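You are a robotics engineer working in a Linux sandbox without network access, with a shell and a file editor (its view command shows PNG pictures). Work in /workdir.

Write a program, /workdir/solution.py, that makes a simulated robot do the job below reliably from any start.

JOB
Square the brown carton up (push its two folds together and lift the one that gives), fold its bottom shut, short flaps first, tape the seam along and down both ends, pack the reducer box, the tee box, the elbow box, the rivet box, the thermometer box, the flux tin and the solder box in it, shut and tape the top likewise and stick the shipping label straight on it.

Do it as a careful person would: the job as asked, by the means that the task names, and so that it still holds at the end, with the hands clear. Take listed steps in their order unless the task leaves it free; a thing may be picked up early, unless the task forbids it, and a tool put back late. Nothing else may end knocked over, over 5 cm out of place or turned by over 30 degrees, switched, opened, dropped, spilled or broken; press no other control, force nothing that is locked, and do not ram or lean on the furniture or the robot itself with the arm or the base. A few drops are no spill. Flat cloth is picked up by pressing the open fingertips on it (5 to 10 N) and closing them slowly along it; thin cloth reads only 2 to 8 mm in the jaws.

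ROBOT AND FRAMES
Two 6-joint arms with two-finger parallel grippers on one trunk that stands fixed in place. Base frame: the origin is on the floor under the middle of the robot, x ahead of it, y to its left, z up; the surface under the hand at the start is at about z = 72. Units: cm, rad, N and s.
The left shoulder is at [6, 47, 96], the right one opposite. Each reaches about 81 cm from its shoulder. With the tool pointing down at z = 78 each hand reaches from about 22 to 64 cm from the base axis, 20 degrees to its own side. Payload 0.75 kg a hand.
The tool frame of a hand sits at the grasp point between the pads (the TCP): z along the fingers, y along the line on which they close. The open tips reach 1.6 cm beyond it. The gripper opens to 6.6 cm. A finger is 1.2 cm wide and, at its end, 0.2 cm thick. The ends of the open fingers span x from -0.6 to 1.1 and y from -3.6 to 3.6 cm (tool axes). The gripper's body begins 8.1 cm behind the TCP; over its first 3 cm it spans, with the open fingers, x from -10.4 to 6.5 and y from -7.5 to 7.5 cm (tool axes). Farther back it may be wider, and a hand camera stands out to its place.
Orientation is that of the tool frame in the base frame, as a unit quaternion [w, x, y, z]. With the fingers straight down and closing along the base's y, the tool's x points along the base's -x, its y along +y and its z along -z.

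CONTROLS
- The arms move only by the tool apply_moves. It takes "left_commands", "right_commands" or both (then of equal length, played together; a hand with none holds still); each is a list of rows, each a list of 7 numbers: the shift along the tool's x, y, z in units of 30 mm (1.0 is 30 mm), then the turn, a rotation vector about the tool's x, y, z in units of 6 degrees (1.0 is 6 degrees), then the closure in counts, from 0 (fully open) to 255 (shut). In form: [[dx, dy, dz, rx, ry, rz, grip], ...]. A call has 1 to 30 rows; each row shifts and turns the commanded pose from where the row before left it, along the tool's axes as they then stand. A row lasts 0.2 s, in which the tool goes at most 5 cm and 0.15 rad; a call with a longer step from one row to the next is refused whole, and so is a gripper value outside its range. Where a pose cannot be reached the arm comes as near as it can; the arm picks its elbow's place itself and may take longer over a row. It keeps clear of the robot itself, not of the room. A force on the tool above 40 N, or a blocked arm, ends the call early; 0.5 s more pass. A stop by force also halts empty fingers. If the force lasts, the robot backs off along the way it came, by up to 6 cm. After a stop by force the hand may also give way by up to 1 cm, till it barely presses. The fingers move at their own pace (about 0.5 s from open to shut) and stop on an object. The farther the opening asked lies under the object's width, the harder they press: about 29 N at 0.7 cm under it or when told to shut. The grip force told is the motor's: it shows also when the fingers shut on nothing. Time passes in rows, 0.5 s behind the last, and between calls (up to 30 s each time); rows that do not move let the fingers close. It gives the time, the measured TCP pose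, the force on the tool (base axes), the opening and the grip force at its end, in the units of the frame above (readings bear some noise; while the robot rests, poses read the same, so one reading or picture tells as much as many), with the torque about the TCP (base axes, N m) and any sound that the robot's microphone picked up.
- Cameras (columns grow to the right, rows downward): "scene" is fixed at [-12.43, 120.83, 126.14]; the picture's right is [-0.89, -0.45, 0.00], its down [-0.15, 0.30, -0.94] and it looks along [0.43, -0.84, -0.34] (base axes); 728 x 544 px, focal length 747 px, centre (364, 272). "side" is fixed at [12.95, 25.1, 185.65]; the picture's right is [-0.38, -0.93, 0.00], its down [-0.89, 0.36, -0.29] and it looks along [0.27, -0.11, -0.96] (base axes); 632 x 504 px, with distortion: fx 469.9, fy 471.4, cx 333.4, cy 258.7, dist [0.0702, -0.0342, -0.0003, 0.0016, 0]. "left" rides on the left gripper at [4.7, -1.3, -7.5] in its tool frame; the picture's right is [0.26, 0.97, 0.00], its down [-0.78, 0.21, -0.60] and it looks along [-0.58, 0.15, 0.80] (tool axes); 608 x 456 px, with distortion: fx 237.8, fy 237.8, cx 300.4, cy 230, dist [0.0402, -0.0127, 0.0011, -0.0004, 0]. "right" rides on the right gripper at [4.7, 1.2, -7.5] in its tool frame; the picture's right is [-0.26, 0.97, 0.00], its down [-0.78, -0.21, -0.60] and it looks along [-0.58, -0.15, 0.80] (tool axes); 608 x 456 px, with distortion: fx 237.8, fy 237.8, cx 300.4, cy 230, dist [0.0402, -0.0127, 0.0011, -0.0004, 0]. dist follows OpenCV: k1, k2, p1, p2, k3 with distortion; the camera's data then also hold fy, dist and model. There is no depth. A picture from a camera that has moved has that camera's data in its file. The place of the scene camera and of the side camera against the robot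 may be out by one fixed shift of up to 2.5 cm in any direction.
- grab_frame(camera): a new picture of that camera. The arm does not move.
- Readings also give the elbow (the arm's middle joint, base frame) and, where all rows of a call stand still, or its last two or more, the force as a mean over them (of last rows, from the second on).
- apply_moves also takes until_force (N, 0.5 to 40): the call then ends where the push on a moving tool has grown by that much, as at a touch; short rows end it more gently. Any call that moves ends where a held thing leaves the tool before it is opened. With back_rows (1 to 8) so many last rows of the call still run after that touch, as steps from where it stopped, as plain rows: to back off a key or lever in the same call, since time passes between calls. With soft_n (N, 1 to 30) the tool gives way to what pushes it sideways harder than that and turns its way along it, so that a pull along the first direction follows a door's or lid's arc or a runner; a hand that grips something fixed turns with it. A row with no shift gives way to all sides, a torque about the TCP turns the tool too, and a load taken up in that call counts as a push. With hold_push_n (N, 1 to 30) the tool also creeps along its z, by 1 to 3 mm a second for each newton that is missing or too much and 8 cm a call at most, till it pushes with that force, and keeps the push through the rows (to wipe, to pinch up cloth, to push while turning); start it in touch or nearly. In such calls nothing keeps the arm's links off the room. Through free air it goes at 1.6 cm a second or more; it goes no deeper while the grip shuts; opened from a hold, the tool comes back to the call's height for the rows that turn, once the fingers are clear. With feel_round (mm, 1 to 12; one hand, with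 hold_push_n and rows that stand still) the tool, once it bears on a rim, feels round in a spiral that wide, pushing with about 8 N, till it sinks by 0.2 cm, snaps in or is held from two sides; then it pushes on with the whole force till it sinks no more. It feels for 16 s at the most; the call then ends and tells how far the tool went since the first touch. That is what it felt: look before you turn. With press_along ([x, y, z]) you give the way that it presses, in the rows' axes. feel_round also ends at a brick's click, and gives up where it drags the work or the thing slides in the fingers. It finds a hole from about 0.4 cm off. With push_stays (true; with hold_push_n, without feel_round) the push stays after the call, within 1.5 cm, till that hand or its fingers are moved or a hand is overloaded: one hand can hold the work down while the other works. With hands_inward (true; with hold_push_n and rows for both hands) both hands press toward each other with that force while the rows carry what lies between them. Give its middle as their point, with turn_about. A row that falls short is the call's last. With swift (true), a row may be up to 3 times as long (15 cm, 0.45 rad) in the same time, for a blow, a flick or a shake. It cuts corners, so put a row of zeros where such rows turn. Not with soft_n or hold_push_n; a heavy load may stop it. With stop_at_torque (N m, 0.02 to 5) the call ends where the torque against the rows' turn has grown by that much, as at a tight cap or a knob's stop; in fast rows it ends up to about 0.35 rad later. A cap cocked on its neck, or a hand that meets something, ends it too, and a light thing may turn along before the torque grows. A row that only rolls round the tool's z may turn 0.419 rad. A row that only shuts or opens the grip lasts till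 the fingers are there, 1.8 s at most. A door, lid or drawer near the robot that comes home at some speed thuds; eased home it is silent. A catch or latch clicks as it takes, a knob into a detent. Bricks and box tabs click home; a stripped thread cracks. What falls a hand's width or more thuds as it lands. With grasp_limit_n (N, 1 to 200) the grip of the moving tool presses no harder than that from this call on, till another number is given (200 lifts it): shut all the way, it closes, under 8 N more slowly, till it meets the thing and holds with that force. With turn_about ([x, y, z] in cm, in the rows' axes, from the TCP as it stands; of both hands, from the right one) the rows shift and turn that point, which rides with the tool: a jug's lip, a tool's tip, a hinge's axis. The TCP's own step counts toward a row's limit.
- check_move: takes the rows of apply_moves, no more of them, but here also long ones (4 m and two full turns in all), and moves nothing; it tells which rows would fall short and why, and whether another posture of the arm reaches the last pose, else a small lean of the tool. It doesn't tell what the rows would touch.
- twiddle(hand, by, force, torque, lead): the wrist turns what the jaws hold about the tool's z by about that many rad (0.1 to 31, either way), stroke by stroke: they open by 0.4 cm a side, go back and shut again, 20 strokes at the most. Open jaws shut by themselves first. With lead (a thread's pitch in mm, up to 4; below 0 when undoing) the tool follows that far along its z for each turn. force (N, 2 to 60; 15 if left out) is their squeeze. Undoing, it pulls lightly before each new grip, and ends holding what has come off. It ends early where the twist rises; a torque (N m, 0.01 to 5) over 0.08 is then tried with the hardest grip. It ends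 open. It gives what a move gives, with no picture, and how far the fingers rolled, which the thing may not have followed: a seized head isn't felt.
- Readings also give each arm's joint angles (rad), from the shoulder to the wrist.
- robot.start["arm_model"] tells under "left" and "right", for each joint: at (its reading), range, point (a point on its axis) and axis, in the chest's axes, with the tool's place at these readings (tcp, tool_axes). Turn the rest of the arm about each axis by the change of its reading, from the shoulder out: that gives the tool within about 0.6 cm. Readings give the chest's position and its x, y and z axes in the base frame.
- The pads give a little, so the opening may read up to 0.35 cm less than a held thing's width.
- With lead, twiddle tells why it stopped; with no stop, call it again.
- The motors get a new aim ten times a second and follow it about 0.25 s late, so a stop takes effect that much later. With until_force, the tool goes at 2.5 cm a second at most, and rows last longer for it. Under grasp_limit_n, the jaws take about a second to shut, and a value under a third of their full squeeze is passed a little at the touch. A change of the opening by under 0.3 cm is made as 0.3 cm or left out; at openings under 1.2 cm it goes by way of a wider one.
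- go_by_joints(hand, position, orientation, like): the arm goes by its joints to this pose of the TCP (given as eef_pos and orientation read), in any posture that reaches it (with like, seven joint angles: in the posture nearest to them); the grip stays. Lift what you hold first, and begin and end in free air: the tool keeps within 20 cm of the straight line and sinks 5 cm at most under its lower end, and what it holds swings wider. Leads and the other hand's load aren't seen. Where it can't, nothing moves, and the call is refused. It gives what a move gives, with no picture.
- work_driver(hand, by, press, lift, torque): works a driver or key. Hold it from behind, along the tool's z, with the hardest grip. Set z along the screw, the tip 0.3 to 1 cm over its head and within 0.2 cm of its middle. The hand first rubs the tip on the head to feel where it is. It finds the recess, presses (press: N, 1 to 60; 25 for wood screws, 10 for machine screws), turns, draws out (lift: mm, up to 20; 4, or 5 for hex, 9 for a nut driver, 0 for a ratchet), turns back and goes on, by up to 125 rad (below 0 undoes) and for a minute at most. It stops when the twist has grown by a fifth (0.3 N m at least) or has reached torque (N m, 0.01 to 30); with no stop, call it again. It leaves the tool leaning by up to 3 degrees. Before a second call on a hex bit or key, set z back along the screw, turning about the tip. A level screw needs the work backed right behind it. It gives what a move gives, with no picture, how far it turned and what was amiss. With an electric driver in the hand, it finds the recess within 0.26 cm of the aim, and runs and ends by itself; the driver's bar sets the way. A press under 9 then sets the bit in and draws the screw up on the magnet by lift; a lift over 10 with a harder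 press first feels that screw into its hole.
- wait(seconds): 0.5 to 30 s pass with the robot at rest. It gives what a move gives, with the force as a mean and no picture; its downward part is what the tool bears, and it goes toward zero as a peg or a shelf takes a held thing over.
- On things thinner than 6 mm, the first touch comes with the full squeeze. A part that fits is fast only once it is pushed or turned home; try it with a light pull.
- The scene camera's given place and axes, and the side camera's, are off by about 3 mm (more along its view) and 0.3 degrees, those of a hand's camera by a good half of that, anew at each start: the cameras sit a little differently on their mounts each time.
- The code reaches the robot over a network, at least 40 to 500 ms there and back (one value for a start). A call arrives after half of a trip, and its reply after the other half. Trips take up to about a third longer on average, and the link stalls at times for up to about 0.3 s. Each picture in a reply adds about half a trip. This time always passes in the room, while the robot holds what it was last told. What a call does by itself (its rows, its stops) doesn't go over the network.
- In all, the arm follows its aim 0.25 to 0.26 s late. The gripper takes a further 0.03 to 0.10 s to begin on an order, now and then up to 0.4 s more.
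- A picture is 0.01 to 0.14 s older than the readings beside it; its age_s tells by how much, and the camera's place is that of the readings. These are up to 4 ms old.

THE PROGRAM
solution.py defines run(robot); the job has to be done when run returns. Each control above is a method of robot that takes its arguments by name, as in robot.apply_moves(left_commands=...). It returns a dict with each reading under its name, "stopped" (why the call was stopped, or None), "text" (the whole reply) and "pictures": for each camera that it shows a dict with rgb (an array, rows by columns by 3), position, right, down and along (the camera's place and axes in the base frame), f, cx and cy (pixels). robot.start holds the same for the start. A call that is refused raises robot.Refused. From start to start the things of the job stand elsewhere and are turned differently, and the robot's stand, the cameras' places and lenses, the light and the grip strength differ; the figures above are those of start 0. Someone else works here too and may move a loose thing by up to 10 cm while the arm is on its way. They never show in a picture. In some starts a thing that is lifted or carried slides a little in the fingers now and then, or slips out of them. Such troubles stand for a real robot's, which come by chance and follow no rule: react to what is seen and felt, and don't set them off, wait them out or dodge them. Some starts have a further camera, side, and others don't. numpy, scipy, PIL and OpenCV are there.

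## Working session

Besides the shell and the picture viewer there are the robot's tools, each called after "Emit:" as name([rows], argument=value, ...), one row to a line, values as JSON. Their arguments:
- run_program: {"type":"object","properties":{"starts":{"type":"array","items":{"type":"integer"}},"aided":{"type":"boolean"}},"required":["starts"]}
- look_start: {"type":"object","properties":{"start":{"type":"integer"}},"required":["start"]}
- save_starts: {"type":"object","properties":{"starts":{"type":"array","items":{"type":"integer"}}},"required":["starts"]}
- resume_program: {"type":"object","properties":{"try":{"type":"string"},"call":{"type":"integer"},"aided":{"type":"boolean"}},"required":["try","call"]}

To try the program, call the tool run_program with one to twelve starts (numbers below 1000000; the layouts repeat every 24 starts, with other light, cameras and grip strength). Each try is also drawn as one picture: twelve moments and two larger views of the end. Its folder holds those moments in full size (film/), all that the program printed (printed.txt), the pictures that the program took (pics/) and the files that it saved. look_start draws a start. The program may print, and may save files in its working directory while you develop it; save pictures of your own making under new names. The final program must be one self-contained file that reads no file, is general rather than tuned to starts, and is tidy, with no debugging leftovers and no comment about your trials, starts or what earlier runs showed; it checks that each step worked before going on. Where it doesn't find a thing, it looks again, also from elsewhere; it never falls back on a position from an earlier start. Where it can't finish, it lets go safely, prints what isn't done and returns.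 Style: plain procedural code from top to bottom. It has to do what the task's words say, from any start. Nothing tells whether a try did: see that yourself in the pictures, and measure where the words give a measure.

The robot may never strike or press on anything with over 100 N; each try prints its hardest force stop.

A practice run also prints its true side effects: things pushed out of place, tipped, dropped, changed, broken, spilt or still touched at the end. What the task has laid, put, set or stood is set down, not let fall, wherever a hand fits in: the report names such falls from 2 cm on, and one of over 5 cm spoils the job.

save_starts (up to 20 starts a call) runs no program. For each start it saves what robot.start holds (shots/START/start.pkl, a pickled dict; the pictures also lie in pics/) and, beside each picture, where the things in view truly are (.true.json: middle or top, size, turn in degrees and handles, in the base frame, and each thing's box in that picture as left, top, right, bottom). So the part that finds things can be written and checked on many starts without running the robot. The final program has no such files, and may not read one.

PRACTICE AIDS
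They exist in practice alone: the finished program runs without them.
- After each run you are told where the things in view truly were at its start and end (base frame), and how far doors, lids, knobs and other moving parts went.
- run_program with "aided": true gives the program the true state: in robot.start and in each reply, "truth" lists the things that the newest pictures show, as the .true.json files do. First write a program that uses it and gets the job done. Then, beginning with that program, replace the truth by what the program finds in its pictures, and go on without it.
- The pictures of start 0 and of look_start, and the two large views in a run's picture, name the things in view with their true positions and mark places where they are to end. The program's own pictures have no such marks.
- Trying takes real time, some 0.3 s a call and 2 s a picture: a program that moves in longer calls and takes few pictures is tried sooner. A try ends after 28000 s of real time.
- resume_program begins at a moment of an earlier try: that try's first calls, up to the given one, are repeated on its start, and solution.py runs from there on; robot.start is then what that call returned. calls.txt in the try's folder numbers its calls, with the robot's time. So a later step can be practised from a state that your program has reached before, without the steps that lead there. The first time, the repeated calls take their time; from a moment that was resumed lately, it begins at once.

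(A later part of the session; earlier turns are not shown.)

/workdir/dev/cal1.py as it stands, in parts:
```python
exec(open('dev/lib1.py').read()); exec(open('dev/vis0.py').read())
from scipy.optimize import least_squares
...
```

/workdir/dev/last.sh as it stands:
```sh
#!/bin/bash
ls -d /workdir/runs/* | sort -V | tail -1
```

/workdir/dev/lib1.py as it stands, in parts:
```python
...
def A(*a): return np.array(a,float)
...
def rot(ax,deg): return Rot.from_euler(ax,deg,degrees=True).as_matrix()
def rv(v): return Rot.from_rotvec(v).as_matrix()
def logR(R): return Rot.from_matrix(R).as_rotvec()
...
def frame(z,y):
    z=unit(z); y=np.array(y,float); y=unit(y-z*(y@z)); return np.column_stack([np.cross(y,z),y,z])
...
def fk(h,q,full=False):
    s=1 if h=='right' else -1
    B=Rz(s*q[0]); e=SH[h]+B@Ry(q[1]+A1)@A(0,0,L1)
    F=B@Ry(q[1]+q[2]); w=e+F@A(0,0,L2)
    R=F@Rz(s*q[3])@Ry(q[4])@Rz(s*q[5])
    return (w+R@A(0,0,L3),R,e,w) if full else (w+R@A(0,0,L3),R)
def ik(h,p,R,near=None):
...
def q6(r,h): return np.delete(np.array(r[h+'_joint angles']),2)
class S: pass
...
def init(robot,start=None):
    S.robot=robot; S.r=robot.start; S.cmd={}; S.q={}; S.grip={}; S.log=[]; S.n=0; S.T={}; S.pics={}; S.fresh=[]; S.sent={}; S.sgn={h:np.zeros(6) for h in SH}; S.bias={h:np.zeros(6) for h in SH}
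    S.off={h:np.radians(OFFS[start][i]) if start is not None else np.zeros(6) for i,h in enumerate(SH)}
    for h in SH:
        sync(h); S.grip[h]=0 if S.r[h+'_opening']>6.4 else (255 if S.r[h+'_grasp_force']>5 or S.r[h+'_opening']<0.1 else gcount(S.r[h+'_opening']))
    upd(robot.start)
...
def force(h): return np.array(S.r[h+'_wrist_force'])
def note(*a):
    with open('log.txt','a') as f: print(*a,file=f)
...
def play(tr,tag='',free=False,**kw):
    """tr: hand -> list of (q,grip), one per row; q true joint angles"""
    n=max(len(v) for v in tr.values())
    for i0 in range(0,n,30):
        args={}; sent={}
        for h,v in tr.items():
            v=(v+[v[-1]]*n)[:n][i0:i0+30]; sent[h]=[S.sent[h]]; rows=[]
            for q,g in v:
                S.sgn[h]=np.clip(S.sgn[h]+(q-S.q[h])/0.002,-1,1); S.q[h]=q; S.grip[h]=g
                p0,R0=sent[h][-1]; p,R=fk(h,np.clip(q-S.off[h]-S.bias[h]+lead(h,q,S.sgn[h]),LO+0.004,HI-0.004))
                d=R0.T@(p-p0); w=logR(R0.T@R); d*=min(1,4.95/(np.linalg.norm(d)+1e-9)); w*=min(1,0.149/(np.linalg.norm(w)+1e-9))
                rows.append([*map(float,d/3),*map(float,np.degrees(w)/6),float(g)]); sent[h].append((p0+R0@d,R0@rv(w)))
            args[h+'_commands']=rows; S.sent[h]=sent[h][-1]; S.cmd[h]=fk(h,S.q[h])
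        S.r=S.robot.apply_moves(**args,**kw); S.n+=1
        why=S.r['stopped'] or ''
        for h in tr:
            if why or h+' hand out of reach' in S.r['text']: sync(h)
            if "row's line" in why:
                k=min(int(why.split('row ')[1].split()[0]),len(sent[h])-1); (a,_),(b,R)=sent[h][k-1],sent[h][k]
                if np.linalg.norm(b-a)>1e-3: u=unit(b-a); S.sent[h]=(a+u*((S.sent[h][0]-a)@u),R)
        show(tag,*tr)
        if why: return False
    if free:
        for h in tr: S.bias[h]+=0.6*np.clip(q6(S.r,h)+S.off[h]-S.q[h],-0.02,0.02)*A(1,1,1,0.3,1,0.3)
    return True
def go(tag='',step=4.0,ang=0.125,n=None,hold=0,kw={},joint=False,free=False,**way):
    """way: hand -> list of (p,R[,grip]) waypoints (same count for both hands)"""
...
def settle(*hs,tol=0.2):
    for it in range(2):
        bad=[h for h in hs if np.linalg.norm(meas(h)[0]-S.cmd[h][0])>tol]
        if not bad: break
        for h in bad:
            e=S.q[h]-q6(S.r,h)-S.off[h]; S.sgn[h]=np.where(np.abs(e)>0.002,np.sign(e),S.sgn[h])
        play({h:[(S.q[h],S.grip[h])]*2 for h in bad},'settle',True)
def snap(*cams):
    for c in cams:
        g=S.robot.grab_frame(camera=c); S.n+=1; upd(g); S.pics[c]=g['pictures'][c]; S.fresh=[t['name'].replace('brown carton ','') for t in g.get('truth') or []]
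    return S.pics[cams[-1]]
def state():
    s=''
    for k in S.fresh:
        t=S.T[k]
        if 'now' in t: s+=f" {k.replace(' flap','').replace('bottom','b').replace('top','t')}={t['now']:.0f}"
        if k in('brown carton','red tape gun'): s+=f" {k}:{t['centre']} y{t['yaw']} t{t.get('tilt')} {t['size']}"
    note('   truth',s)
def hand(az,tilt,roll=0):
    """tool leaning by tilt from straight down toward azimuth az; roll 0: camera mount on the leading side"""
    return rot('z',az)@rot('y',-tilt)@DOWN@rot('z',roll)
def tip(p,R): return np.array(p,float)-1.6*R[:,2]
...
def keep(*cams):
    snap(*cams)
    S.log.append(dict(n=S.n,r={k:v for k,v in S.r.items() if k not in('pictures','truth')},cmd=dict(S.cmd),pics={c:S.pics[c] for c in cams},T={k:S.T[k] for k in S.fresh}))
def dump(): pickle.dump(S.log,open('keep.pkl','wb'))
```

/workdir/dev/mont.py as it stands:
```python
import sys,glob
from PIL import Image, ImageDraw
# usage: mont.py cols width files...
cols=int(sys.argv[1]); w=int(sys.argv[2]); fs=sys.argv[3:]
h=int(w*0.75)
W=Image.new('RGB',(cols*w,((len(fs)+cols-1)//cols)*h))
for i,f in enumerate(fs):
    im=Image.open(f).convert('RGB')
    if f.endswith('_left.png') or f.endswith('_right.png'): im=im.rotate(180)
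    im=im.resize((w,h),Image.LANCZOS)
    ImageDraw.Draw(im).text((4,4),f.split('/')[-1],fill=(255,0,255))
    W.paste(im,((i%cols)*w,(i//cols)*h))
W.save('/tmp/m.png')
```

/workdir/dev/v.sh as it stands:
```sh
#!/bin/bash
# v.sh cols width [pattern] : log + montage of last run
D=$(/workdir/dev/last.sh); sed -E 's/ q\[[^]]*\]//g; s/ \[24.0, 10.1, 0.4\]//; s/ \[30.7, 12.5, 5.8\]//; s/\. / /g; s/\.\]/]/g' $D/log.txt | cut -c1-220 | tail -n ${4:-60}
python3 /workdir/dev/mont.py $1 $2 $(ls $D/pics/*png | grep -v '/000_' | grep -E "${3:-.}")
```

View /workdir/start0/pics/000_scene.png

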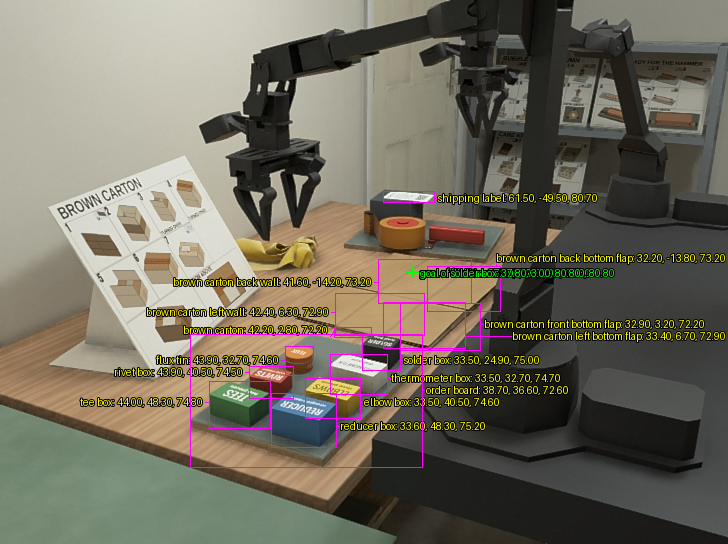

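View /tmp/m.png

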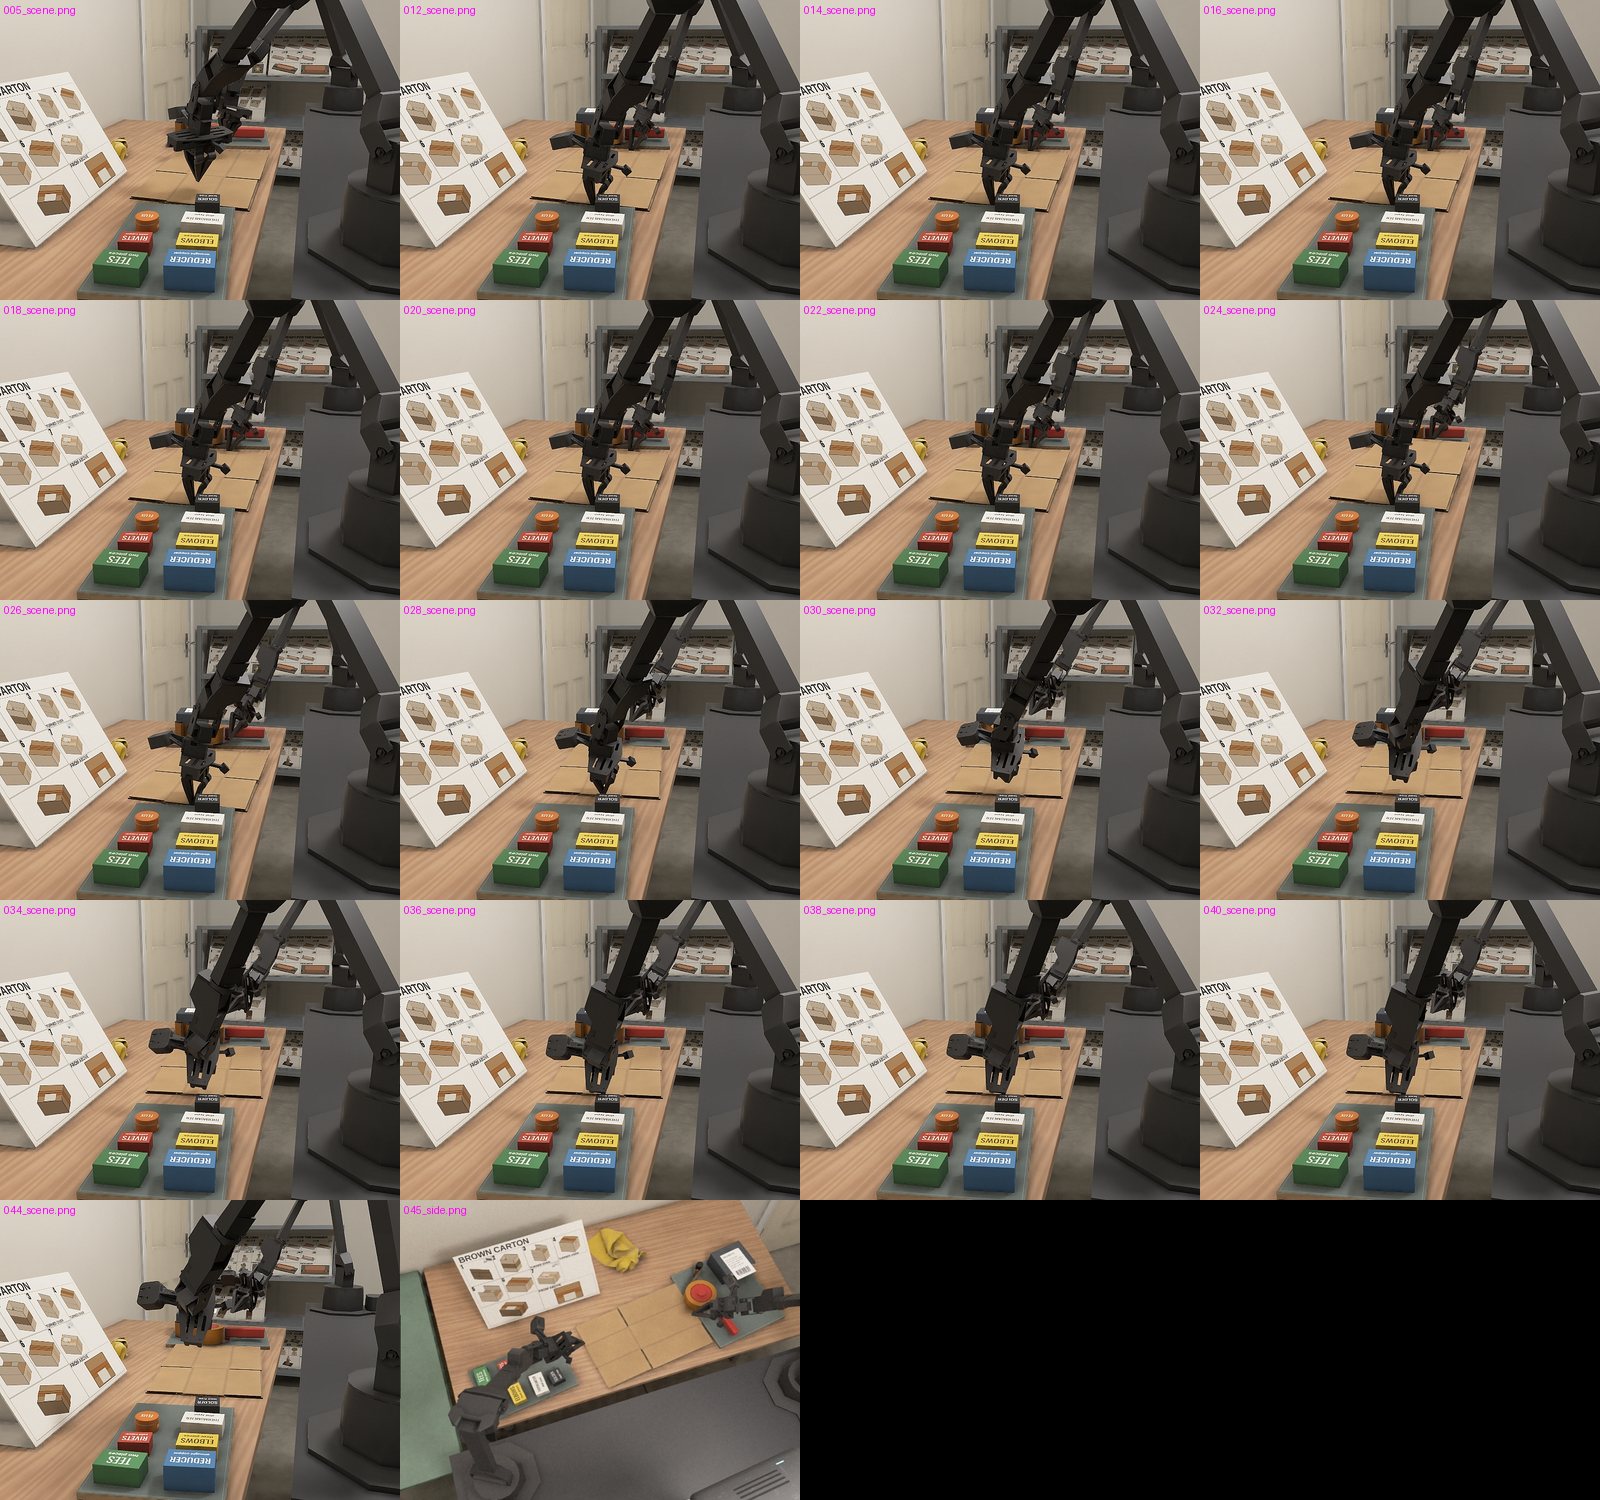

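```bash
cd /workdir; python3 - <<'E'
import json
for t in json.load(open('shots/8/pics/000_side.true.json')) if True else []:
    print(t)
E
ls shots/8/pics; python3 -c "
import pickle
s=pickle.load(open('/workdir/shots/8/start.pkl','rb'))
print(s.keys()); print(s['text'])"
```

```text
time_s
things
000_left.json
000_left.png
000_left.true.json
000_right.json
000_right.png
000_right.true.json
000_scene.json
000_scene.png
000_scene.true.json
000_side.json
000_side.png
000_side.true.json
dict_keys(['stopped', 'text', 'clock', 'left_eef_pos', 'left_orientation', 'left_wrist_force', 'left_wrist_torque', 'left_opening', 'left_grasp_force', 'left_joint angles', 'left_elbow', 'right_eef_pos', 'right_orientation', 'right_wrist_force', 'right_wrist_torque', 'right_opening', 'right_grasp_force', 'right_joint angles', 'right_elbow', 'chest position', 'chest axes', 'pictures', 'arm_model'])
clock: 0.0
left_eef_pos: [39.33, 40.79, 101.98]
left_orientation: [-0.007, -0.001, 1.0, 0.001]
left_wrist_force: [0.2, 0.5, 0.1]
left_wrist_torque: [0.01, -0.01, 0.03]
left_opening: 6.6
left_grasp_force: 0.0
left_joint angles: [0.183, -0.047, 0.0, 1.763, 0.002, 1.442, 0.183]
left_elbow: [10.39, 46.19, 126.2]
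right_eef_pos: [35.08, -2.65, 99.14]
right_orientation: [-0.004, -0.003, 1.0, -0.008]
right_wrist_force: [-0.4, -0.6, -0.6]
right_wrist_torque: [0.06, -0.04, -0.04]
right_opening: 6.6
right_grasp_force: 0.1
right_joint angles: [0.99, 0.686, 0.0, 0.761, 0.0, 1.712, 0.984]
right_elbow: [19.01, -27.19, 115.42]
chest position: [0.0, 0.01, 95.99]
chest axes: [[1.0, 0.0004, 0.0], [-0.0004, 1.0, 0.0], [0.0, 0.0, 1.0]]
```

```bash
cd /workdir; cat dev/e3.py; ls runs/010_start8 runs/010_start1 runs/008_start8; python3 - <<'E'
import pickle
L=pickle.load(open('/workdir/runs/010_start8/keep.pkl','rb'))
print(len(L)); print(L[3] if not isinstance(L[3],dict) else {k:(v if k!='pics' else None) for k,v in L[3].items()})
E
```

```text
def run(robot):
    init(robot); rng=np.random.default_rng(1); D=[]
    for (x,y,z,az,t) in [(35,-35,100,20,0),(42,-14,98,45,15),(42,-10,102,50,55),(25,-30,100,40,10),(50,-25,104,30,40),(35,-12,104,80,80)]:
        go('id',joint=True,**{h:(A(x,s*y,z),hand(s*az,t)) for h,s in(('right',1),('left',-1))})
        q0=dict(S.q)
        for k in range(9):
            tr={};dq={}
            for h in SH:
                while True:
                    qt=q0[h]+rng.uniform(-1,1,6)*0.05
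                    if np.abs(qt-S.q[h]).min()>0.02: break
                dq[h]=qt-S.q[h]; tr[h]=[(S.q[h]+dq[h]*(i+1)/4,0) for i in range(4)]
            play(tr,'id')
            for h in SH: D.append((h,S.q[h],dq[h],q6(S.r,h),force(h)))
    pickle.dump(D,open('id.pkl','wb'))
runs/008_start8:
calls.txt
film
film.png
keep.pkl
log.txt
pics
printed.txt
solution.py

runs/010_start1:
calls.txt
film
film.png
id.pkl
log.txt
pics
printed.txt
solution.py

runs/010_start8:
calls.txt
film
film.png
id.pkl
log.txt
pics
printed.txt
solution.pyTraceback (most recent call last):
  File "<stdin>", line 2, in <module>
FileNotFoundError: [Errno 2] No such file or directory: '/workdir/runs/010_start8/keep.pkl'
```

```bash
cd /workdir; python3 - <<'E'
import re
s=open('dev/lib1.py').read()
s=s.replace("""        why=S.r['stopped'] or ''
""","""        why=S.r['stopped'] or ''
        if not why:
            for h in tr: S.rec.append((h,ik(h,*S.sent[h],q6(S.r,h)),q6(S.r,h),force(h),np.array(S.r[h+'_wrist_torque'])))
""")
s=s.replace("S.log=[];","S.log=[]; S.rec=[];")
s=s.replace("def dump(): pickle.dump(S.log,open('keep.pkl','wb'))","def dump(): pickle.dump(S.log,open('keep.pkl','wb')); pickle.dump(S.rec,open('rec.pkl','wb'))")
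s+='''
def ck(name):
    note('CHECKPOINT',name,'call',S.n)
    pickle.dump({k:v for k,v in vars(S).items() if k[0]!='_' and k not in('robot','r','log','pics','rec')},open(f'ck_{name}.pkl','wb'))
def resume(robot,run,name):
    init(robot)
    for k,v in pickle.load(open(f'/workdir/runs/{run}/ck_{name}.pkl','rb')).items(): setattr(S,k,v)
def jac(h,q):
    p,R=fk(h,q); J=np.zeros((6,6))
    for j in range(6):
        p2,R2=fk(h,q+1e-5*np.eye(6)[j]); J[:3,j]=(p2-p)/1e-3; J[3:,j]=logR(R2@R.T)/1e-5
    return J
'''
open('dev/lib1.py','w').write(s)
E
cat > dev/e4.py <<'E'
def cart():
    c=S.T['brown carton']; C=A(*c['centre']); C[2]=72; ex=rot('z',c['yaw'])@A(1,0,0)
    return C,ex,np.cross(Z,ex),c['yaw']
def at(p,R,*g): return (tip(p,R),R,*g)
def run(robot):
    init(robot,8)
    C,ex,ey,yaw=cart()
    RL=hand(-40,10); RR=hand(40,10)
    pl=C-7*ex; pr=C+24*ex
    go('above',joint=True,free=True,left=at(pl+11*Z,RL,255),right=at(pr+11*Z,RR,255))
    go('low',free=True,left=at(pl+2.5*Z,RL),right=at(pr+2.5*Z,RR))
    d=A(-5,1.5,0)
    go('drag',step=1,left=[at(pl+0.3*Z,RL),at(pl+d+0.3*Z,RL),at(pl+d+5*Z,RL)],right=[at(pr+0.6*Z,RR),at(pr+d+0.6*Z,RR),at(pr+d+5*Z,RR)])
    snap('scene'); state()
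    ck('dragged')
    C,ex,ey,yaw=cart()
    Lf=C-12*ex-1.5*ey; Rf=Lf+41*ex
    def HL(t): return rv(-np.radians(t)*ey)@rv(np.radians(10)*ex)@frame(-Z,-ex)
    def HR(t): return rv(np.radians(t)*ey)@rv(np.radians(22)*ex)@frame(-Z,-ex)
    RL=HL(10); RR=HR(20)
    go('above',joint=True,free=True,left=at(Lf-1.2*ex+6*Z,RL),right=at(Rf+0.9*ex+6*Z,RR))
    go('low',free=True,left=at(Lf-1.2*ex+2*Z,RL),right=at(Rf+0.9*ex+2*Z,RR)); settle('left','right')
    go('down',step=0.6,left=at(Lf-1.2*ex+0.45*Z,RL),right=at(Rf+0.9*ex+0.55*Z,RR))
    ck('atfolds')
    for k in (0.5,1,1.5,2,2.5,3):
        go('in',step=0.5,left=at(Lf+0.7*k*ex+0.45*Z,RL),right=at(Rf-k*ex+(0.55+0.3*k)*Z,RR))
        snap('scene'); state()
    for k in (1,2,3,4,6,8):
        go('up',step=0.5,left=at(Lf+2.1*ex+0.45*Z,RL),right=at(Rf-3*ex+(1.45+k)*Z,RR))
        snap('scene'); state()
    dump()
E
cat dev/lib1.py dev/e4.py > solution.py
```

```text
(no output)
```

Emit:
run_program(starts=[8], aided=true)

```text
start 8: the program ran to its end; ended at 42 s after 33 calls; force stops 0; side effects: carton right is still touched; carton left is still touched; picture: runs/012_start8/film.png
truly, at the start (base frame, cm): brown carton middle [45.4, 2.7, 72.2], turned -90.0 degrees; reducer box middle [32.1, 45.3, 75.2], turned 9.0 degrees; brown carton inside top [41.0, 2.7, 80.8], turned -90.0 degrees; tee box middle [42.4, 46.7, 74.8], turned 4.0 degrees; elbow box middle [33.1, 37.6, 74.6], turned 8.0 degrees; rivet box middle [43.5, 39.0, 74.5], turned 11.0 degrees; thermometer box middle [34.2, 29.9, 74.7], turned 5.0 degrees; flux tin middle [44.5, 31.2, 74.6], turned 7.0 degrees; solder box middle [35.2, 22.1, 75.0], turned 10.0 degrees; shipping label middle [54.9, -49.4, 80.7], turned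 -80.0 degrees; brown carton front bottom flap middle [36.1, 2.7, 72.2], turned to 0.0 degrees (shut 90.0, open 0.0); brown carton left bottom flap middle [36.4, 6.2, 72.9], turned to 0.0 degrees (shut 90.0, open 0.0); brown carton back bottom flap middle [36.1, -14.3, 73.2], turned to 0.0 degrees (shut 90.0, open 0.0); brown carton left wall middle [45.4, 6.2, 72.9], turned to 2.0 degrees (shut 90.0, open 0.0); order board middle [38.8, 34.4, 72.6], turned 7.0 degrees; brown carton back wall middle [45.5, -14.3, 73.2], turned to 178.0 degrees (shut 90.0, open 0.0)
truly, at the end (base frame, cm): brown carton middle [42.2, 4.6, 74.7], turned -91.0 degrees; reducer box middle [32.1, 45.3, 75.2], turned 9.0 degrees; brown carton inside top [37.7, 6.4, 83.2], turned -91.0 degrees; tee box middle [42.4, 46.7, 74.8], turned 4.0 degrees; elbow box middle [33.1, 37.6, 74.6], turned 8.0 degrees; rivet box middle [43.5, 39.0, 74.5], turned 11.0 degrees; thermometer box middle [34.2, 29.9, 74.7], turned 5.0 degrees; flux tin middle [44.5, 31.2, 74.6], turned 7.0 degrees; solder box middle [35.2, 22.2, 75.0], turned 11.0 degrees; shipping label middle [54.9, -49.4, 80.7], turned -80.0 degrees; brown carton left wall middle [42.2, 8.2, 74.6], turned to 2.0 degrees (shut 90.0, open 0.0); brown carton right wall middle [42.0, -15.4, 79.3], turned to 2.0 degrees (shut 90.0, open 0.0); brown carton left bottom flap middle [33.2, 8.2, 74.6], turned to 0.0 degrees (shut 90.0, open 0.0); brown carton right bottom flap middle [33.0, -15.3, 79.2], turned to 0.0 degrees (shut 90.0, open 0.0); brown carton back wall middle [42.0, -11.8, 79.2], turned to 178.0 degrees (shut 90.0, open 0.0); brown carton left top flap middle [51.2, 8.1, 74.6], turned to 0.0 degrees (shut 90.0, open 0.0)
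truly, parts that move: brown carton front bottom flap turns from 90 (shut) to 0 (open) degrees: 0 at the start, 0 to 0.1 on the way, 0.1 at the end; brown carton left bottom flap turns from 90 (shut) to 0 (open) degrees: 0 at the start, 0 to 0 on the way, 0 at the end; brown carton back bottom flap turns from 90 (shut) to 0 (open) degrees: 0 at the start, 0 to 0 on the way, 0 at the end; brown carton left wall turns from 90 (shut) to 0 (open) degrees: 2 at the start, 2 to 2 on the way, 2 at the end; brown carton back wall turns from 90 (shut) to 0 (open) degrees: 178 at the start, 178 to 178 on the way, 178 at the end; brown carton left top flap turns from 90 (shut) to 0 (open) degrees: 0 at the start, 0 to 0 on the way, 0 at the end; brown carton right wall turns from 90 (shut) to 0 (open) degrees: 2 at the start, 2 to 2 on the way, 2 at the end; brown carton right bottom flap turns from 90 (shut) to 0 (open) degrees: 0 at the start, 0 to 0 on the way, 0 at the end
```

```bash
cd /workdir; dev/v.sh 4 400 . 60
```

```text
[1 3] above l p[45.2 9.9 84.6] d[0.1 0 0 ] a1 F[-5 5 0] o0.0 r p[45.1 -21.4 84.8] d[-0.1 0 0.2] a0 F[7 5 -2] o0.0
[2 4] low l p[45.3 10 76.2] d[0.1 0.1 0.1] a1 F[2 -1 1] o0.0 r p[45.2 -21.3 76.3] d[0 0.1 0.3] a1 F[1 1 1] o0.0
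[3 8] drag l p[40.2 11.9 78 ] d[0.1 0.6 -0.5] a1 F[-1 0 -4] o0.0 r p[40 -20 78.3] d[-0.2 0 -0.3] a1 F[-0 0 -4] o0.0
   truth  brown carton:[41.1, 4.4, 72.2] y-90.0 t0 left wall=2 back wall=178 left b=0 back b=0 left t=0 front b=0
CHECKPOINT dragged call 4
[5 11] above l p[39.5 18.2 79.3] d[0.2 0.4 -0.3] a0 F[5 -5 -3] o0.0 r p[38.8 -25.8 79.2] d[-0.2 0.2 -0.2] a1 F[5 3 -3] o0.0
[6 13] low l p[39.5 18.3 75.7] d[0.2 0.5 0.2] a1 F[0 -1 2] o0.0 r p[39.2 -25.7 75.7] d[0.2 0.3 0.3] a0 F[-2 -1 3] o0.0
[7 14] settle l p[39.6 17.9 75.7] d[0.3 -0 0.1] a1 F[-4 4 2] o0.0 r p[38.9 -25.9 75.3] d[-0.1 0.1 -0.1] a1 F[1 -0 1] o0.0
[8 15] settle l p[39.5 17.9 75.6] d[0.2 -0 0.1] a0 F[-3 4 2] o0.0 r p[38.9 -26.1 75.3] d[-0.1 -0.1 -0.1] a1 F[3 1 -4] o0.0
[9 17] down l p[39.5 17.3 74.4] d[0.2 -0.6 0.4] a1 F[-3 1 6] o0.0 r p[39.2 -25.8 74.3] d[0.2 0.2 0.3] a1 F[-2 -2 4] o0.0
CHECKPOINT atfolds call 9
[10 18] in l p[39.7 16.8 73.9] d[0.3 0.5 -0.1] a1 F[-6 9 6] o0.0 r p[39.5 -25.2 74.3] d[0.5 -0.6 0.2] a1 F[-4 -6 5] o0.0
   truth  brown carton:[41.3, 4.6, 72.2] y-90.0 t0 left wall=2 left b=0 red tape gun:[45.2, -35.0, 76.1] y10.0 t0 back wall=178 left t=0 front b=0
[12 20] in l p[39.7 16.8 73.9] d[0.4 0.9 -0.1] a1 F[-7 10 8] o0.0 r p[39.5 -25.2 74.2] d[0.5 -1.1 -0 ] a2 F[-3 -8 3] o0.0
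   truth  brown carton:[41.4, 4.5, 72.2] y-90.0 t0 left wall=2 left b=0 red tape gun:[45.2, -35.0, 76.1] y10.0 t0 back wall=178 left t=0 front b=0
[14 22] in l p[39.8 16.8 73.9] d[0.5 1.2 -0.1] a1 F[-8 14 8] o0.0 r p[39.7 -25.3 74.3] d[0.7 -1.7 -0.1] a3 F[-2 -10 -0] o0.0
   truth  brown carton:[41.5, 4.5, 72.2] y-90.0 t0 left wall=2 left b=0 red tape gun:[45.2, -35.0, 76.1] y10.0 t0 back wall=178 left t=0 front b=0
[16 24] in l p[39.9 16.7 73.9] d[0.6 1.5 -0.1] a1 F[-7 15 9] o0.0 r p[39.8 -25.4 74.2] d[0.8 -2.3 -0.3] a3 F[-1 -12 -2] o0.0
   truth  brown carton:[41.6, 4.5, 72.2] y-90.0 t0 left wall=2 left b=0 red tape gun:[45.2, -35.0, 76.1] y10.0 t0 back wall=178 left t=0 front b=0
[18 26] in l p[40.1 16.7 73.9] d[0.7 1.8 -0.1] a2 F[-9 18 12] o0.0 r p[40 -25.4 74.3] d[1 -2.8 -0.4] a4 F[-1 -16 -3] o0.0
   truth  brown carton:[41.7, 4.4, 72.2] y-90.0 t0 left wall=2 left b=0 red tape gun:[45.2, -35.0, 76.1] y10.0 t0 back wall=178 left t=0 front b=0
[20 28] in l p[40.2 16.7 73.9] d[0.9 2.1 -0.1] a2 F[-9 19 13] o0.0 r p[40.3 -25.4 74.4] d[1.3 -3.3 -0.5] a5 F[-0 -17 -3] o0.0
   truth  brown carton:[42.0, 4.4, 72.2] y-90.0 t0 left wall=2 left b=0 red tape gun:[45.2, -35.0, 76.1] y10.0 t0 back wall=178 left t=0 front b=0
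[22 30] up l p[40.3 16.6 73.9] d[1 2.1 -0.1] a2 F[-7 19 12] o0.0 r p[40 -25.4 75 ] d[1 -3.2 -0.9] a5 F[5 -12 -7] o0.0
   truth  brown carton:[41.9, 4.4, 72.4] y-90.0 t1 left wall=2 left b=0 red tape gun:[45.2, -35.0, 76.1] y10.0 t0 back wall=178 left t=0 front b=0
[24 32] up l p[40.3 16.7 73.8] d[1 2.1 -0.2] a2 F[-6 18 11] o0.0 r p[39.9 -25.3 75.9] d[0.9 -3.2 -0.9] a5 F[5 -12 -5] o0.0
   truth  brown carton:[41.9, 4.4, 72.7] y-91.0 t2 left wall=2 left b=0 red tape gun:[45.2, -35.0, 76.1] y10.0 t0 back wall=178 left t=0 front b=0
[26 34] up l p[40.4 16.7 73.9] d[1.1 2.1 -0.1] a2 F[-6 18 11] o0.0 r p[40 -25.3 77 ] d[1 -3.2 -0.8] a5 F[6 -10 -4] o0.0
   truth  brown carton:[42.0, 4.4, 73.0] y-91.0 t4 left wall=2 left b=0 red tape gun:[45.2, -35.0, 76.1] y10.0 t0 back wall=178 left t=0 front b=0
[28 36] up l p[40.5 16.6 73.9] d[1.2 2.1 -0.1] a2 F[-5 16 10] o0.0 r p[40 -25 78.1] d[1 -2.9 -0.7] a4 F[2 -11 -1] o0.0
   truth  brown carton:[42.0, 4.4, 73.3] y-91.0 t5 left wall=2 left b=0 red tape gun:[45.2, -35.0, 76.1] y10.0 t0 back wall=178 left t=0 front b=0
[30 39] up l p[40.5 16.7 73.9] d[1.2 2.1 -0.1] a2 F[-4 16 11] o0.0 r p[40.1 -24.7 80.3] d[1.1 -2.6 -0.5] a4 F[-1 -12 -4] o0.0
   truth  brown carton:[42.1, 4.5, 74.0] y-91.0 t9 left wall=2 left b=0 red tape gun:[45.2, -35.0, 76.1] y10.0 t0 back wall=178 left t=0 front b=0
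[32 41] up l p[40.6 16.6 73.9] d[1.3 2.1 -0.1] a2 F[-4 16 10] o0.0 r p[40.2 -24.3 82.6] d[1.2 -2.2 -0.2] a3 F[-0 -11 -2] o0.0
   truth  brown carton:[42.2, 4.6, 74.7] y-91.0 t12 left wall=2 left b=0 back wall=178 left t=0 red tape gun:[45.2, -35.0, 76.1] y10.0 t0 front b=0
```

```bash
cd /workdir; python3 - <<'E'
import json,glob
seen={}
for f in glob.glob('shots/*/pics/*.true.json')+glob.glob('runs/*/pics/*.true.json'):
    for t in json.load(open(f))['things']:
        if 'carton' in t['name'] and (t['name'] not in seen or f.startswith('shots/8/')): seen[t['name']]=(f,t)
for k,(f,t) in sorted(seen.items()): print(f.split('/')[1],{a:b for a,b in t.items() if a!='box'})
E
cat dev/lib1.py > /tmp/k.py; cat >> /tmp/k.py <<'E'
L=pickle.load(open('/workdir/runs/012_start8/rec.pkl','rb'))
D=np.array([qs-qm for h,qs,qm,F,T in L]); Tq=np.array([jac(h,qm).T@np.r_[F,T] for h,qs,qm,F,T in L])
for j in range(6):
    k=np.polyfit(D[:,j],Tq[:,j],1); print(j,k,np.std(Tq[:,j]-np.polyval(k,D[:,j])),np.ptp(Tq[:,j]))
E
python3 /tmp/k.py
```

```text
8 {'name': 'brown carton', 'centre': [45.4, 2.7, 72.2], 'size': [24.0, 10.1, 0.4], 'yaw': -90.0, 'tilt': 0, 'foot_top_z': [72.0, 72.3]}
8 {'name': 'brown carton back bottom flap', 'centre': [36.1, -14.3, 73.2], 'handles': [[32.6, -18.2, 73.2]], 'moves': 'turns', 'axis': [0.0, -1.0, 0.0], 'pivot': [40.4, -14.3, 73.2], 'now': 0.0, 'shut_open': [90.0, 0.0]}
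6006 {'name': 'brown carton back top flap', 'centre': [47.6, -3.6, 73.2], 'handles': [[51.1, -3.3, 73.2]], 'moves': 'turns', 'axis': [-0.09, 1.0, 0.0], 'pivot': [43.3, -4.0, 73.2], 'now': 0.0, 'shut_open': [90.0, 0.0]}
8 {'name': 'brown carton back wall', 'centre': [45.5, -14.3, 73.2], 'moves': 'turns', 'axis': [-1.0, 0.0, 0.0], 'pivot': [45.5, -26.3, 73.0], 'now': 178.0, 'shut_open': [90.0, 0.0]}
8 {'name': 'brown carton front bottom flap', 'centre': [36.1, 2.7, 72.2], 'handles': [[32.6, 6.6, 72.2]], 'moves': 'turns', 'axis': [0.0, 1.0, 0.0], 'pivot': [40.4, 2.7, 72.2], 'now': 0.0, 'shut_open': [90.0, 0.0]}
3 {'name': 'brown carton front top flap', 'centre': [46.5, 12.8, 72.2], 'handles': [[49.9, 13.2, 72.2]], 'moves': 'turns', 'axis': [0.1, -1.0, 0.0], 'pivot': [42.2, 12.4, 72.2], 'now': 0.0, 'shut_open': [90.0, 0.0]}
8 {'name': 'brown carton inside', 'top': [41.0, 2.7, 80.8], 'size': [22.8, 15.8], 'yaw': -90.0}
8 {'name': 'brown carton left bottom flap', 'centre': [36.4, 6.2, 72.9], 'handles': [[33.0, 3.5, 73.0]], 'moves': 'turns', 'axis': [0.0, -1.0, 0.03], 'pivot': [40.8, 6.2, 72.9], 'now': 0.0, 'shut_open': [90.0, 0.0]}
5 {'name': 'brown carton left top flap', 'centre': [40.7, 9.0, 72.9], 'handles': [[44.0, 10.0, 72.9]], 'moves': 'turns', 'axis': [-0.28, 0.96, -0.03], 'pivot': [36.5, 7.8, 72.9], 'now': 0.0, 'shut_open': [90.0, 0.0]}
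8 {'name': 'brown carton left wall', 'centre': [45.4, 6.2, 72.9], 'moves': 'turns', 'axis': [-1.0, 0.0, 0.0], 'pivot': [45.4, -2.3, 73.0], 'now': 2.0, 'shut_open': [90.0, 0.0]}
11 {'name': 'brown carton right bottom flap', 'centre': [34.8, -16.4, 72.5], 'handles': [[31.6, -13.3, 72.4]], 'moves': 'turns', 'axis': [0.1, 0.99, -0.03], 'pivot': [39.1, -16.8, 72.5], 'now': -0.0, 'shut_open': [90.0, 0.0]}
5005 {'name': 'brown carton right wall', 'centre': [37.3, -16.2, 72.5], 'moves': 'turns', 'axis': [-0.93, 0.38, 0.0], 'pivot': [40.5, -8.3, 72.3], 'now': 2.0, 'shut_open': [90.0, 0.0]}
32 {'name': 'carton leaflet', 'centre': [71.7, 20.6, 85.3], 'size': [42.0, 19.3, 26.5], 'yaw': -88.0, 'tilt': 0, 'foot_top_z': [72.0, 98.5]}
0 [-70.59  -0.03] 0.42885366932397656 6.20667587689016
1 [-103.98   -0.03] 0.9110205288804697 5.308379808672887
2 [-191.71    1.17] 1.2952392659871608 7.375354024286885
3 [-1.1  -0.22] 0.3298696476958033 1.102950628351934
4 [-130.98   -0.29] 1.0423236147568862 6.517160329364769
5 [-0.01 -0.05] 0.05794453609055505 0.267337074135965
```

```bash
cd /workdir; cat dev/lib1.py > /tmp/k.py; cat >> /tmp/k.py <<'E'
L=pickle.load(open('/workdir/runs/012_start8/rec.pkl','rb'))
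D=np.array([qm-qs for h,qs,qm,F,T in L]); Tq=np.array([jac(h,qm).T@np.r_[F,T] for h,qs,qm,F,T in L]); T0=np.array([jac(h,qm).T@np.r_[F,0*T] for h,qs,qm,F,T in L])
for i,(h,qs,qm,F,T) in enumerate(L):
    if h=='right': print(h[0],np.degrees(D[i]).round(1),Tq[i].round(1),T0[i].round(1),F,T)
for i,(h,qs,qm,F,T) in enumerate(L):
    if h=='left' and i>10 and i<30: print(h[0],np.degrees(D[i]).round(1),Tq[i].round(1),T0[i].round(1),F,T)
E
python3 /tmp/k.py; python3 - <<'E'
from PIL import Image
import glob
fs=sorted(glob.glob('/workdir/runs/008_start8/pics/*'))
print([f.split('/')[-1] for f in fs if f.endswith('png')])
E
```

```text
r [ 0.1  0.7 -0.5  0.5  0.6 -0. ] [ 0.   0.4 -2.1  0.1 -1.4  0.1] [ 0.1  0.2 -2.3 -0.  -1.6  0. ] [ 6.8  4.6 -2.5] [-0.04  0.17 -0.05]
r [ 0.  -0.7 -0.2  0.8  0.1 -0.7] [ 0.1 -0.7 -0.6  0.  -0.1 -0. ] [ 0.1 -0.8 -0.7  0.  -0.2  0. ] [0.7 0.6 1.4] [-0.06  0.11  0.02]
r [-0.   1.   0.2  0.7  0.1 -0.4] [ 0.   1.7  0.9  0.1 -0.   0.1] [0.1 1.8 1.  0.  0.1 0. ] [-0.2  0.  -4.2] [ 0.12 -0.1  -0.05]
r [ 0.3  0.6 -0.3  1.   0.5 -1.1] [ 0.   0.2 -1.7  0.1 -0.1  0. ] [-0.1  0.2 -1.7  0.1 -0.2  0. ] [ 4.6  3.  -2.9] [0.11 0.07 0.07]
r [ 0.3 -0.6  0.3 -1.9 -0.3  2. ] [ 0.1 -0.5  0.6 -0.  -0.1 -0. ] [ 0.2 -0.6  0.5 -0.  -0.   0. ] [-2.2 -1.   2.7] [-0.12  0.05 -0.03]
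r [ 0.4 -0.4 -0.4 -0.4  0.2  1.1] [-0.3 -0.6 -0.5  0.   0.2 -0. ] [-0.4 -0.5 -0.4  0.   0.   0. ] [ 0.9 -0.5  1. ] [ 0.09 -0.05  0.05]
r [ 0.5  0.6 -0.4  1.8  0.4 -0.9] [-0.1  0.7 -0.7  0.   0.2  0. ] [-0.2  0.8 -0.6  0.   0.   0. ] [ 2.8  1.4 -3.6] [ 0.12 -0.05  0.03]
r [ 0.5 -0.8  0.3 -1.2 -0.2  2. ] [-0.2 -0.8  0.7 -0.1 -0.3 -0. ] [-0.2 -0.9  0.6 -0.  -0.1  0. ] [-2.2 -2.1  3.8] [-0.17  0.04  0.  ]
r [-0.9 -0.7  0.4 -2.6  0.   2.8] [-1.1 -0.7  1.9 -0.  -0.7 -0.1] [-1.2 -0.5  2.   0.  -0.8  0. ] [-3.9 -6.4  4.9] [ 0.12 -0.05  0.1 ]
r [-1.6 -0.2  0.7 -1.3  0.1  1.1] [-2.1  0.1  2.3  0.  -1.1 -0.1] [-2.2  0.3  2.4  0.1 -1.3  0. ] [-2.7 -8.5  3. ] [ 0.13 -0.08  0.11]
r [-2.3  0.2  0.8 -1.1 -0.   1. ] [-2.9  1.4  2.9  0.  -1.6 -0.1] [-3.   1.5  3.1  0.1 -1.8  0. ] [ -1.7 -10.1  -0.1] [ 0.11 -0.12  0.11]
r [-3.   0.5  0.9 -2.3 -0.5  1.8] [-3.8  2.3  3.6 -0.  -2.1 -0.2] [-4.   2.5  3.8  0.1 -2.3  0. ] [ -0.9 -12.4  -2.2] [ 0.08 -0.14  0.17]
r [-3.8  0.6  1.  -3.1 -0.8  2.6] [-4.8  3.2  4.8 -0.  -2.8 -0.2] [-5.   3.4  5.   0.1 -2.9  0. ] [ -1.3 -15.7  -3.3] [ 0.07 -0.17  0.2 ]
r [-4.4  0.6  1.1 -0.2 -0.8 -0.3] [-5.7  3.5  5.   0.1 -3.1 -0.1] [-5.8  3.3  4.8  0.2 -2.9  0. ] [ -0.1 -16.9  -3.3] [-0.21  0.08  0.08]
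r [-4.1  1.2  0.3  4.2 -0.3 -4.3] [-5.2  3.2  2.6  0.1 -2.1 -0.1] [-5.3  3.3  2.7  0.2 -2.3  0. ] [  4.7 -12.4  -6.6] [ 0.08 -0.1   0.1 ]
r [-3.8  1.2  0.4  5.7 -0.7 -5.6] [-5.4  2.3  2.   0.  -2.4 -0.1] [-5.5  2.3  2.1  0.1 -2.5  0. ] [  5.4 -12.5  -4.6] [0.09 0.01 0.12]
r [ -3.6   1.1   0.7  19.2  -0.8 -18.9] [-4.8  1.9  1.1 -0.1 -2.4 -0.1] [-4.9  1.8  1.1  0.  -2.4  0. ] [  6.5 -10.2  -4.3] [-0.01  0.08  0.1 ]
r [-3.7  1.   0.9  8.8 -0.9 -8.9] [-4.3  1.   2.  -0.2 -1.7 -0.1] [-4.2  1.1  2.1 -0.1 -1.3  0. ] [  2.  -11.2  -0.7] [-0.29 -0.29 -0.14]
r [-3.8  0.8  1.1  4.  -0.  -4.1] [-3.9  2.4  3.7 -0.3  0.6 -0. ] [-3.8  2.5  3.8 -0.3  0.8  0. ] [ -0.6 -11.7  -3.5] [-0.08 -0.19 -0.08]
r [-3.3  0.6  0.9  1.9 -0.1 -2.3] [-3.6  1.7  3.1 -0.4  0.8 -0. ] [-3.6  1.8  3.3 -0.4  1.   0. ] [ -0.3 -10.9  -2.4] [-0.01 -0.2  -0.03]
l [-0.6 -0.2  0.2 -1.  -0.1  0.3] [-0.5 -0.1  1.5 -0.   0.7  0.1] [-0.5  0.1  1.7 -0.1  0.9  0. ] [-3.   4.1  2.1] [-0.14 -0.12  0.06]
l [-0.1 -0.4 -0.5 -1.4  0.7  1.3] [ 0.5 -1.6  0.4  0.1  0.7 -0. ] [ 0.5 -2.   0.   0.1  0.3  0. ] [-3.2  1.3  6.1] [0.3  0.23 0.02]
l [-1.2 -0.1  0.2 -1.3  0.2  0.3] [-1.1 -0.5  3.2 -0.2  1.7 -0. ] [-1.2 -0.4  3.3 -0.2  1.9  0. ] [-6.3  9.2  6.3] [-0.11 -0.09 -0.03]
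l [-1.5 -0.2  0.4 -1.3  0.4 -0.1] [-1.2 -1.1  3.3 -0.3  1.9 -0.1] [-1.3 -1.   3.4 -0.2  2.1  0. ] [-7.1 10.4  8.3] [-0.13 -0.08 -0.09]
l [-1.9 -0.3  0.5 -1.3  0.7 -0.4] [-2.1 -0.7  4.3 -0.4  2.4 -0.1] [-2.2 -0.5  4.5 -0.4  2.6  0. ] [-7.6 13.5  8.5] [-0.13 -0.1  -0.07]
l [-2.3 -0.4  0.6 -1.2  0.9 -0.5] [-2.8 -0.8  4.6 -0.6  2.7 -0.1] [-2.9 -0.6  4.8 -0.5  2.8  0. ] [-7.4 15.4  9.3] [-0.12 -0.09 -0.1 ]
l [-2.7 -0.4  0.8 -1.3  0.9 -0.8] [-3.2 -1.4  5.3 -0.7  3.2 -0.1] [-3.3 -1.4  5.3 -0.6  3.3  0. ] [-9.1 18.  12.4] [-0.08 -0.03 -0.12]
l [-3.  -0.4  0.8 -1.4  1.4 -0.7] [-3.3 -1.7  5.3 -0.7  3.4 -0.1] [-3.5 -1.7  5.3 -0.6  3.4  0. ] [-9.3 18.6 13.4] [-0.05  0.   -0.14]
l [-3.  -0.4  0.6 -2.   1.4 -0.2] [-4.1 -1.1  5.2 -0.8  3.4 -0.1] [-4.2 -1.3  5.  -0.8  3.2  0. ] [-7.1 18.7 11.6] [ 0.08  0.15 -0.09]
['000_left.png', '000_right.png', '000_scene.png', '000_side.png', '002_scene.png', '004_scene.png', '006_side.png', '009_right.png', '011_right.png', '014_right.png', '016_right.png', '019_right.png', '021_right.png', '024_right.png', '027_right.png', '029_right.png', '032_right.png', '034_right.png', '037_right.png', '039_right.png', '043_left.png', '045_left.png', '048_left.png', '051_left.png', '053_left.png', '056_left.png', '058_left.png', '061_left.png', '063_left.png', '065_left.png', '068_left.png', '070_left.png', '073_left.png']
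```

```bash
cd /workdir
python3 dev/mont.py 4 450 $(ls runs/008_start8/pics/*png | grep -E 'right|left' | tail -n +3 | awk 'NR%2==1')
```

```text
(no output)
```

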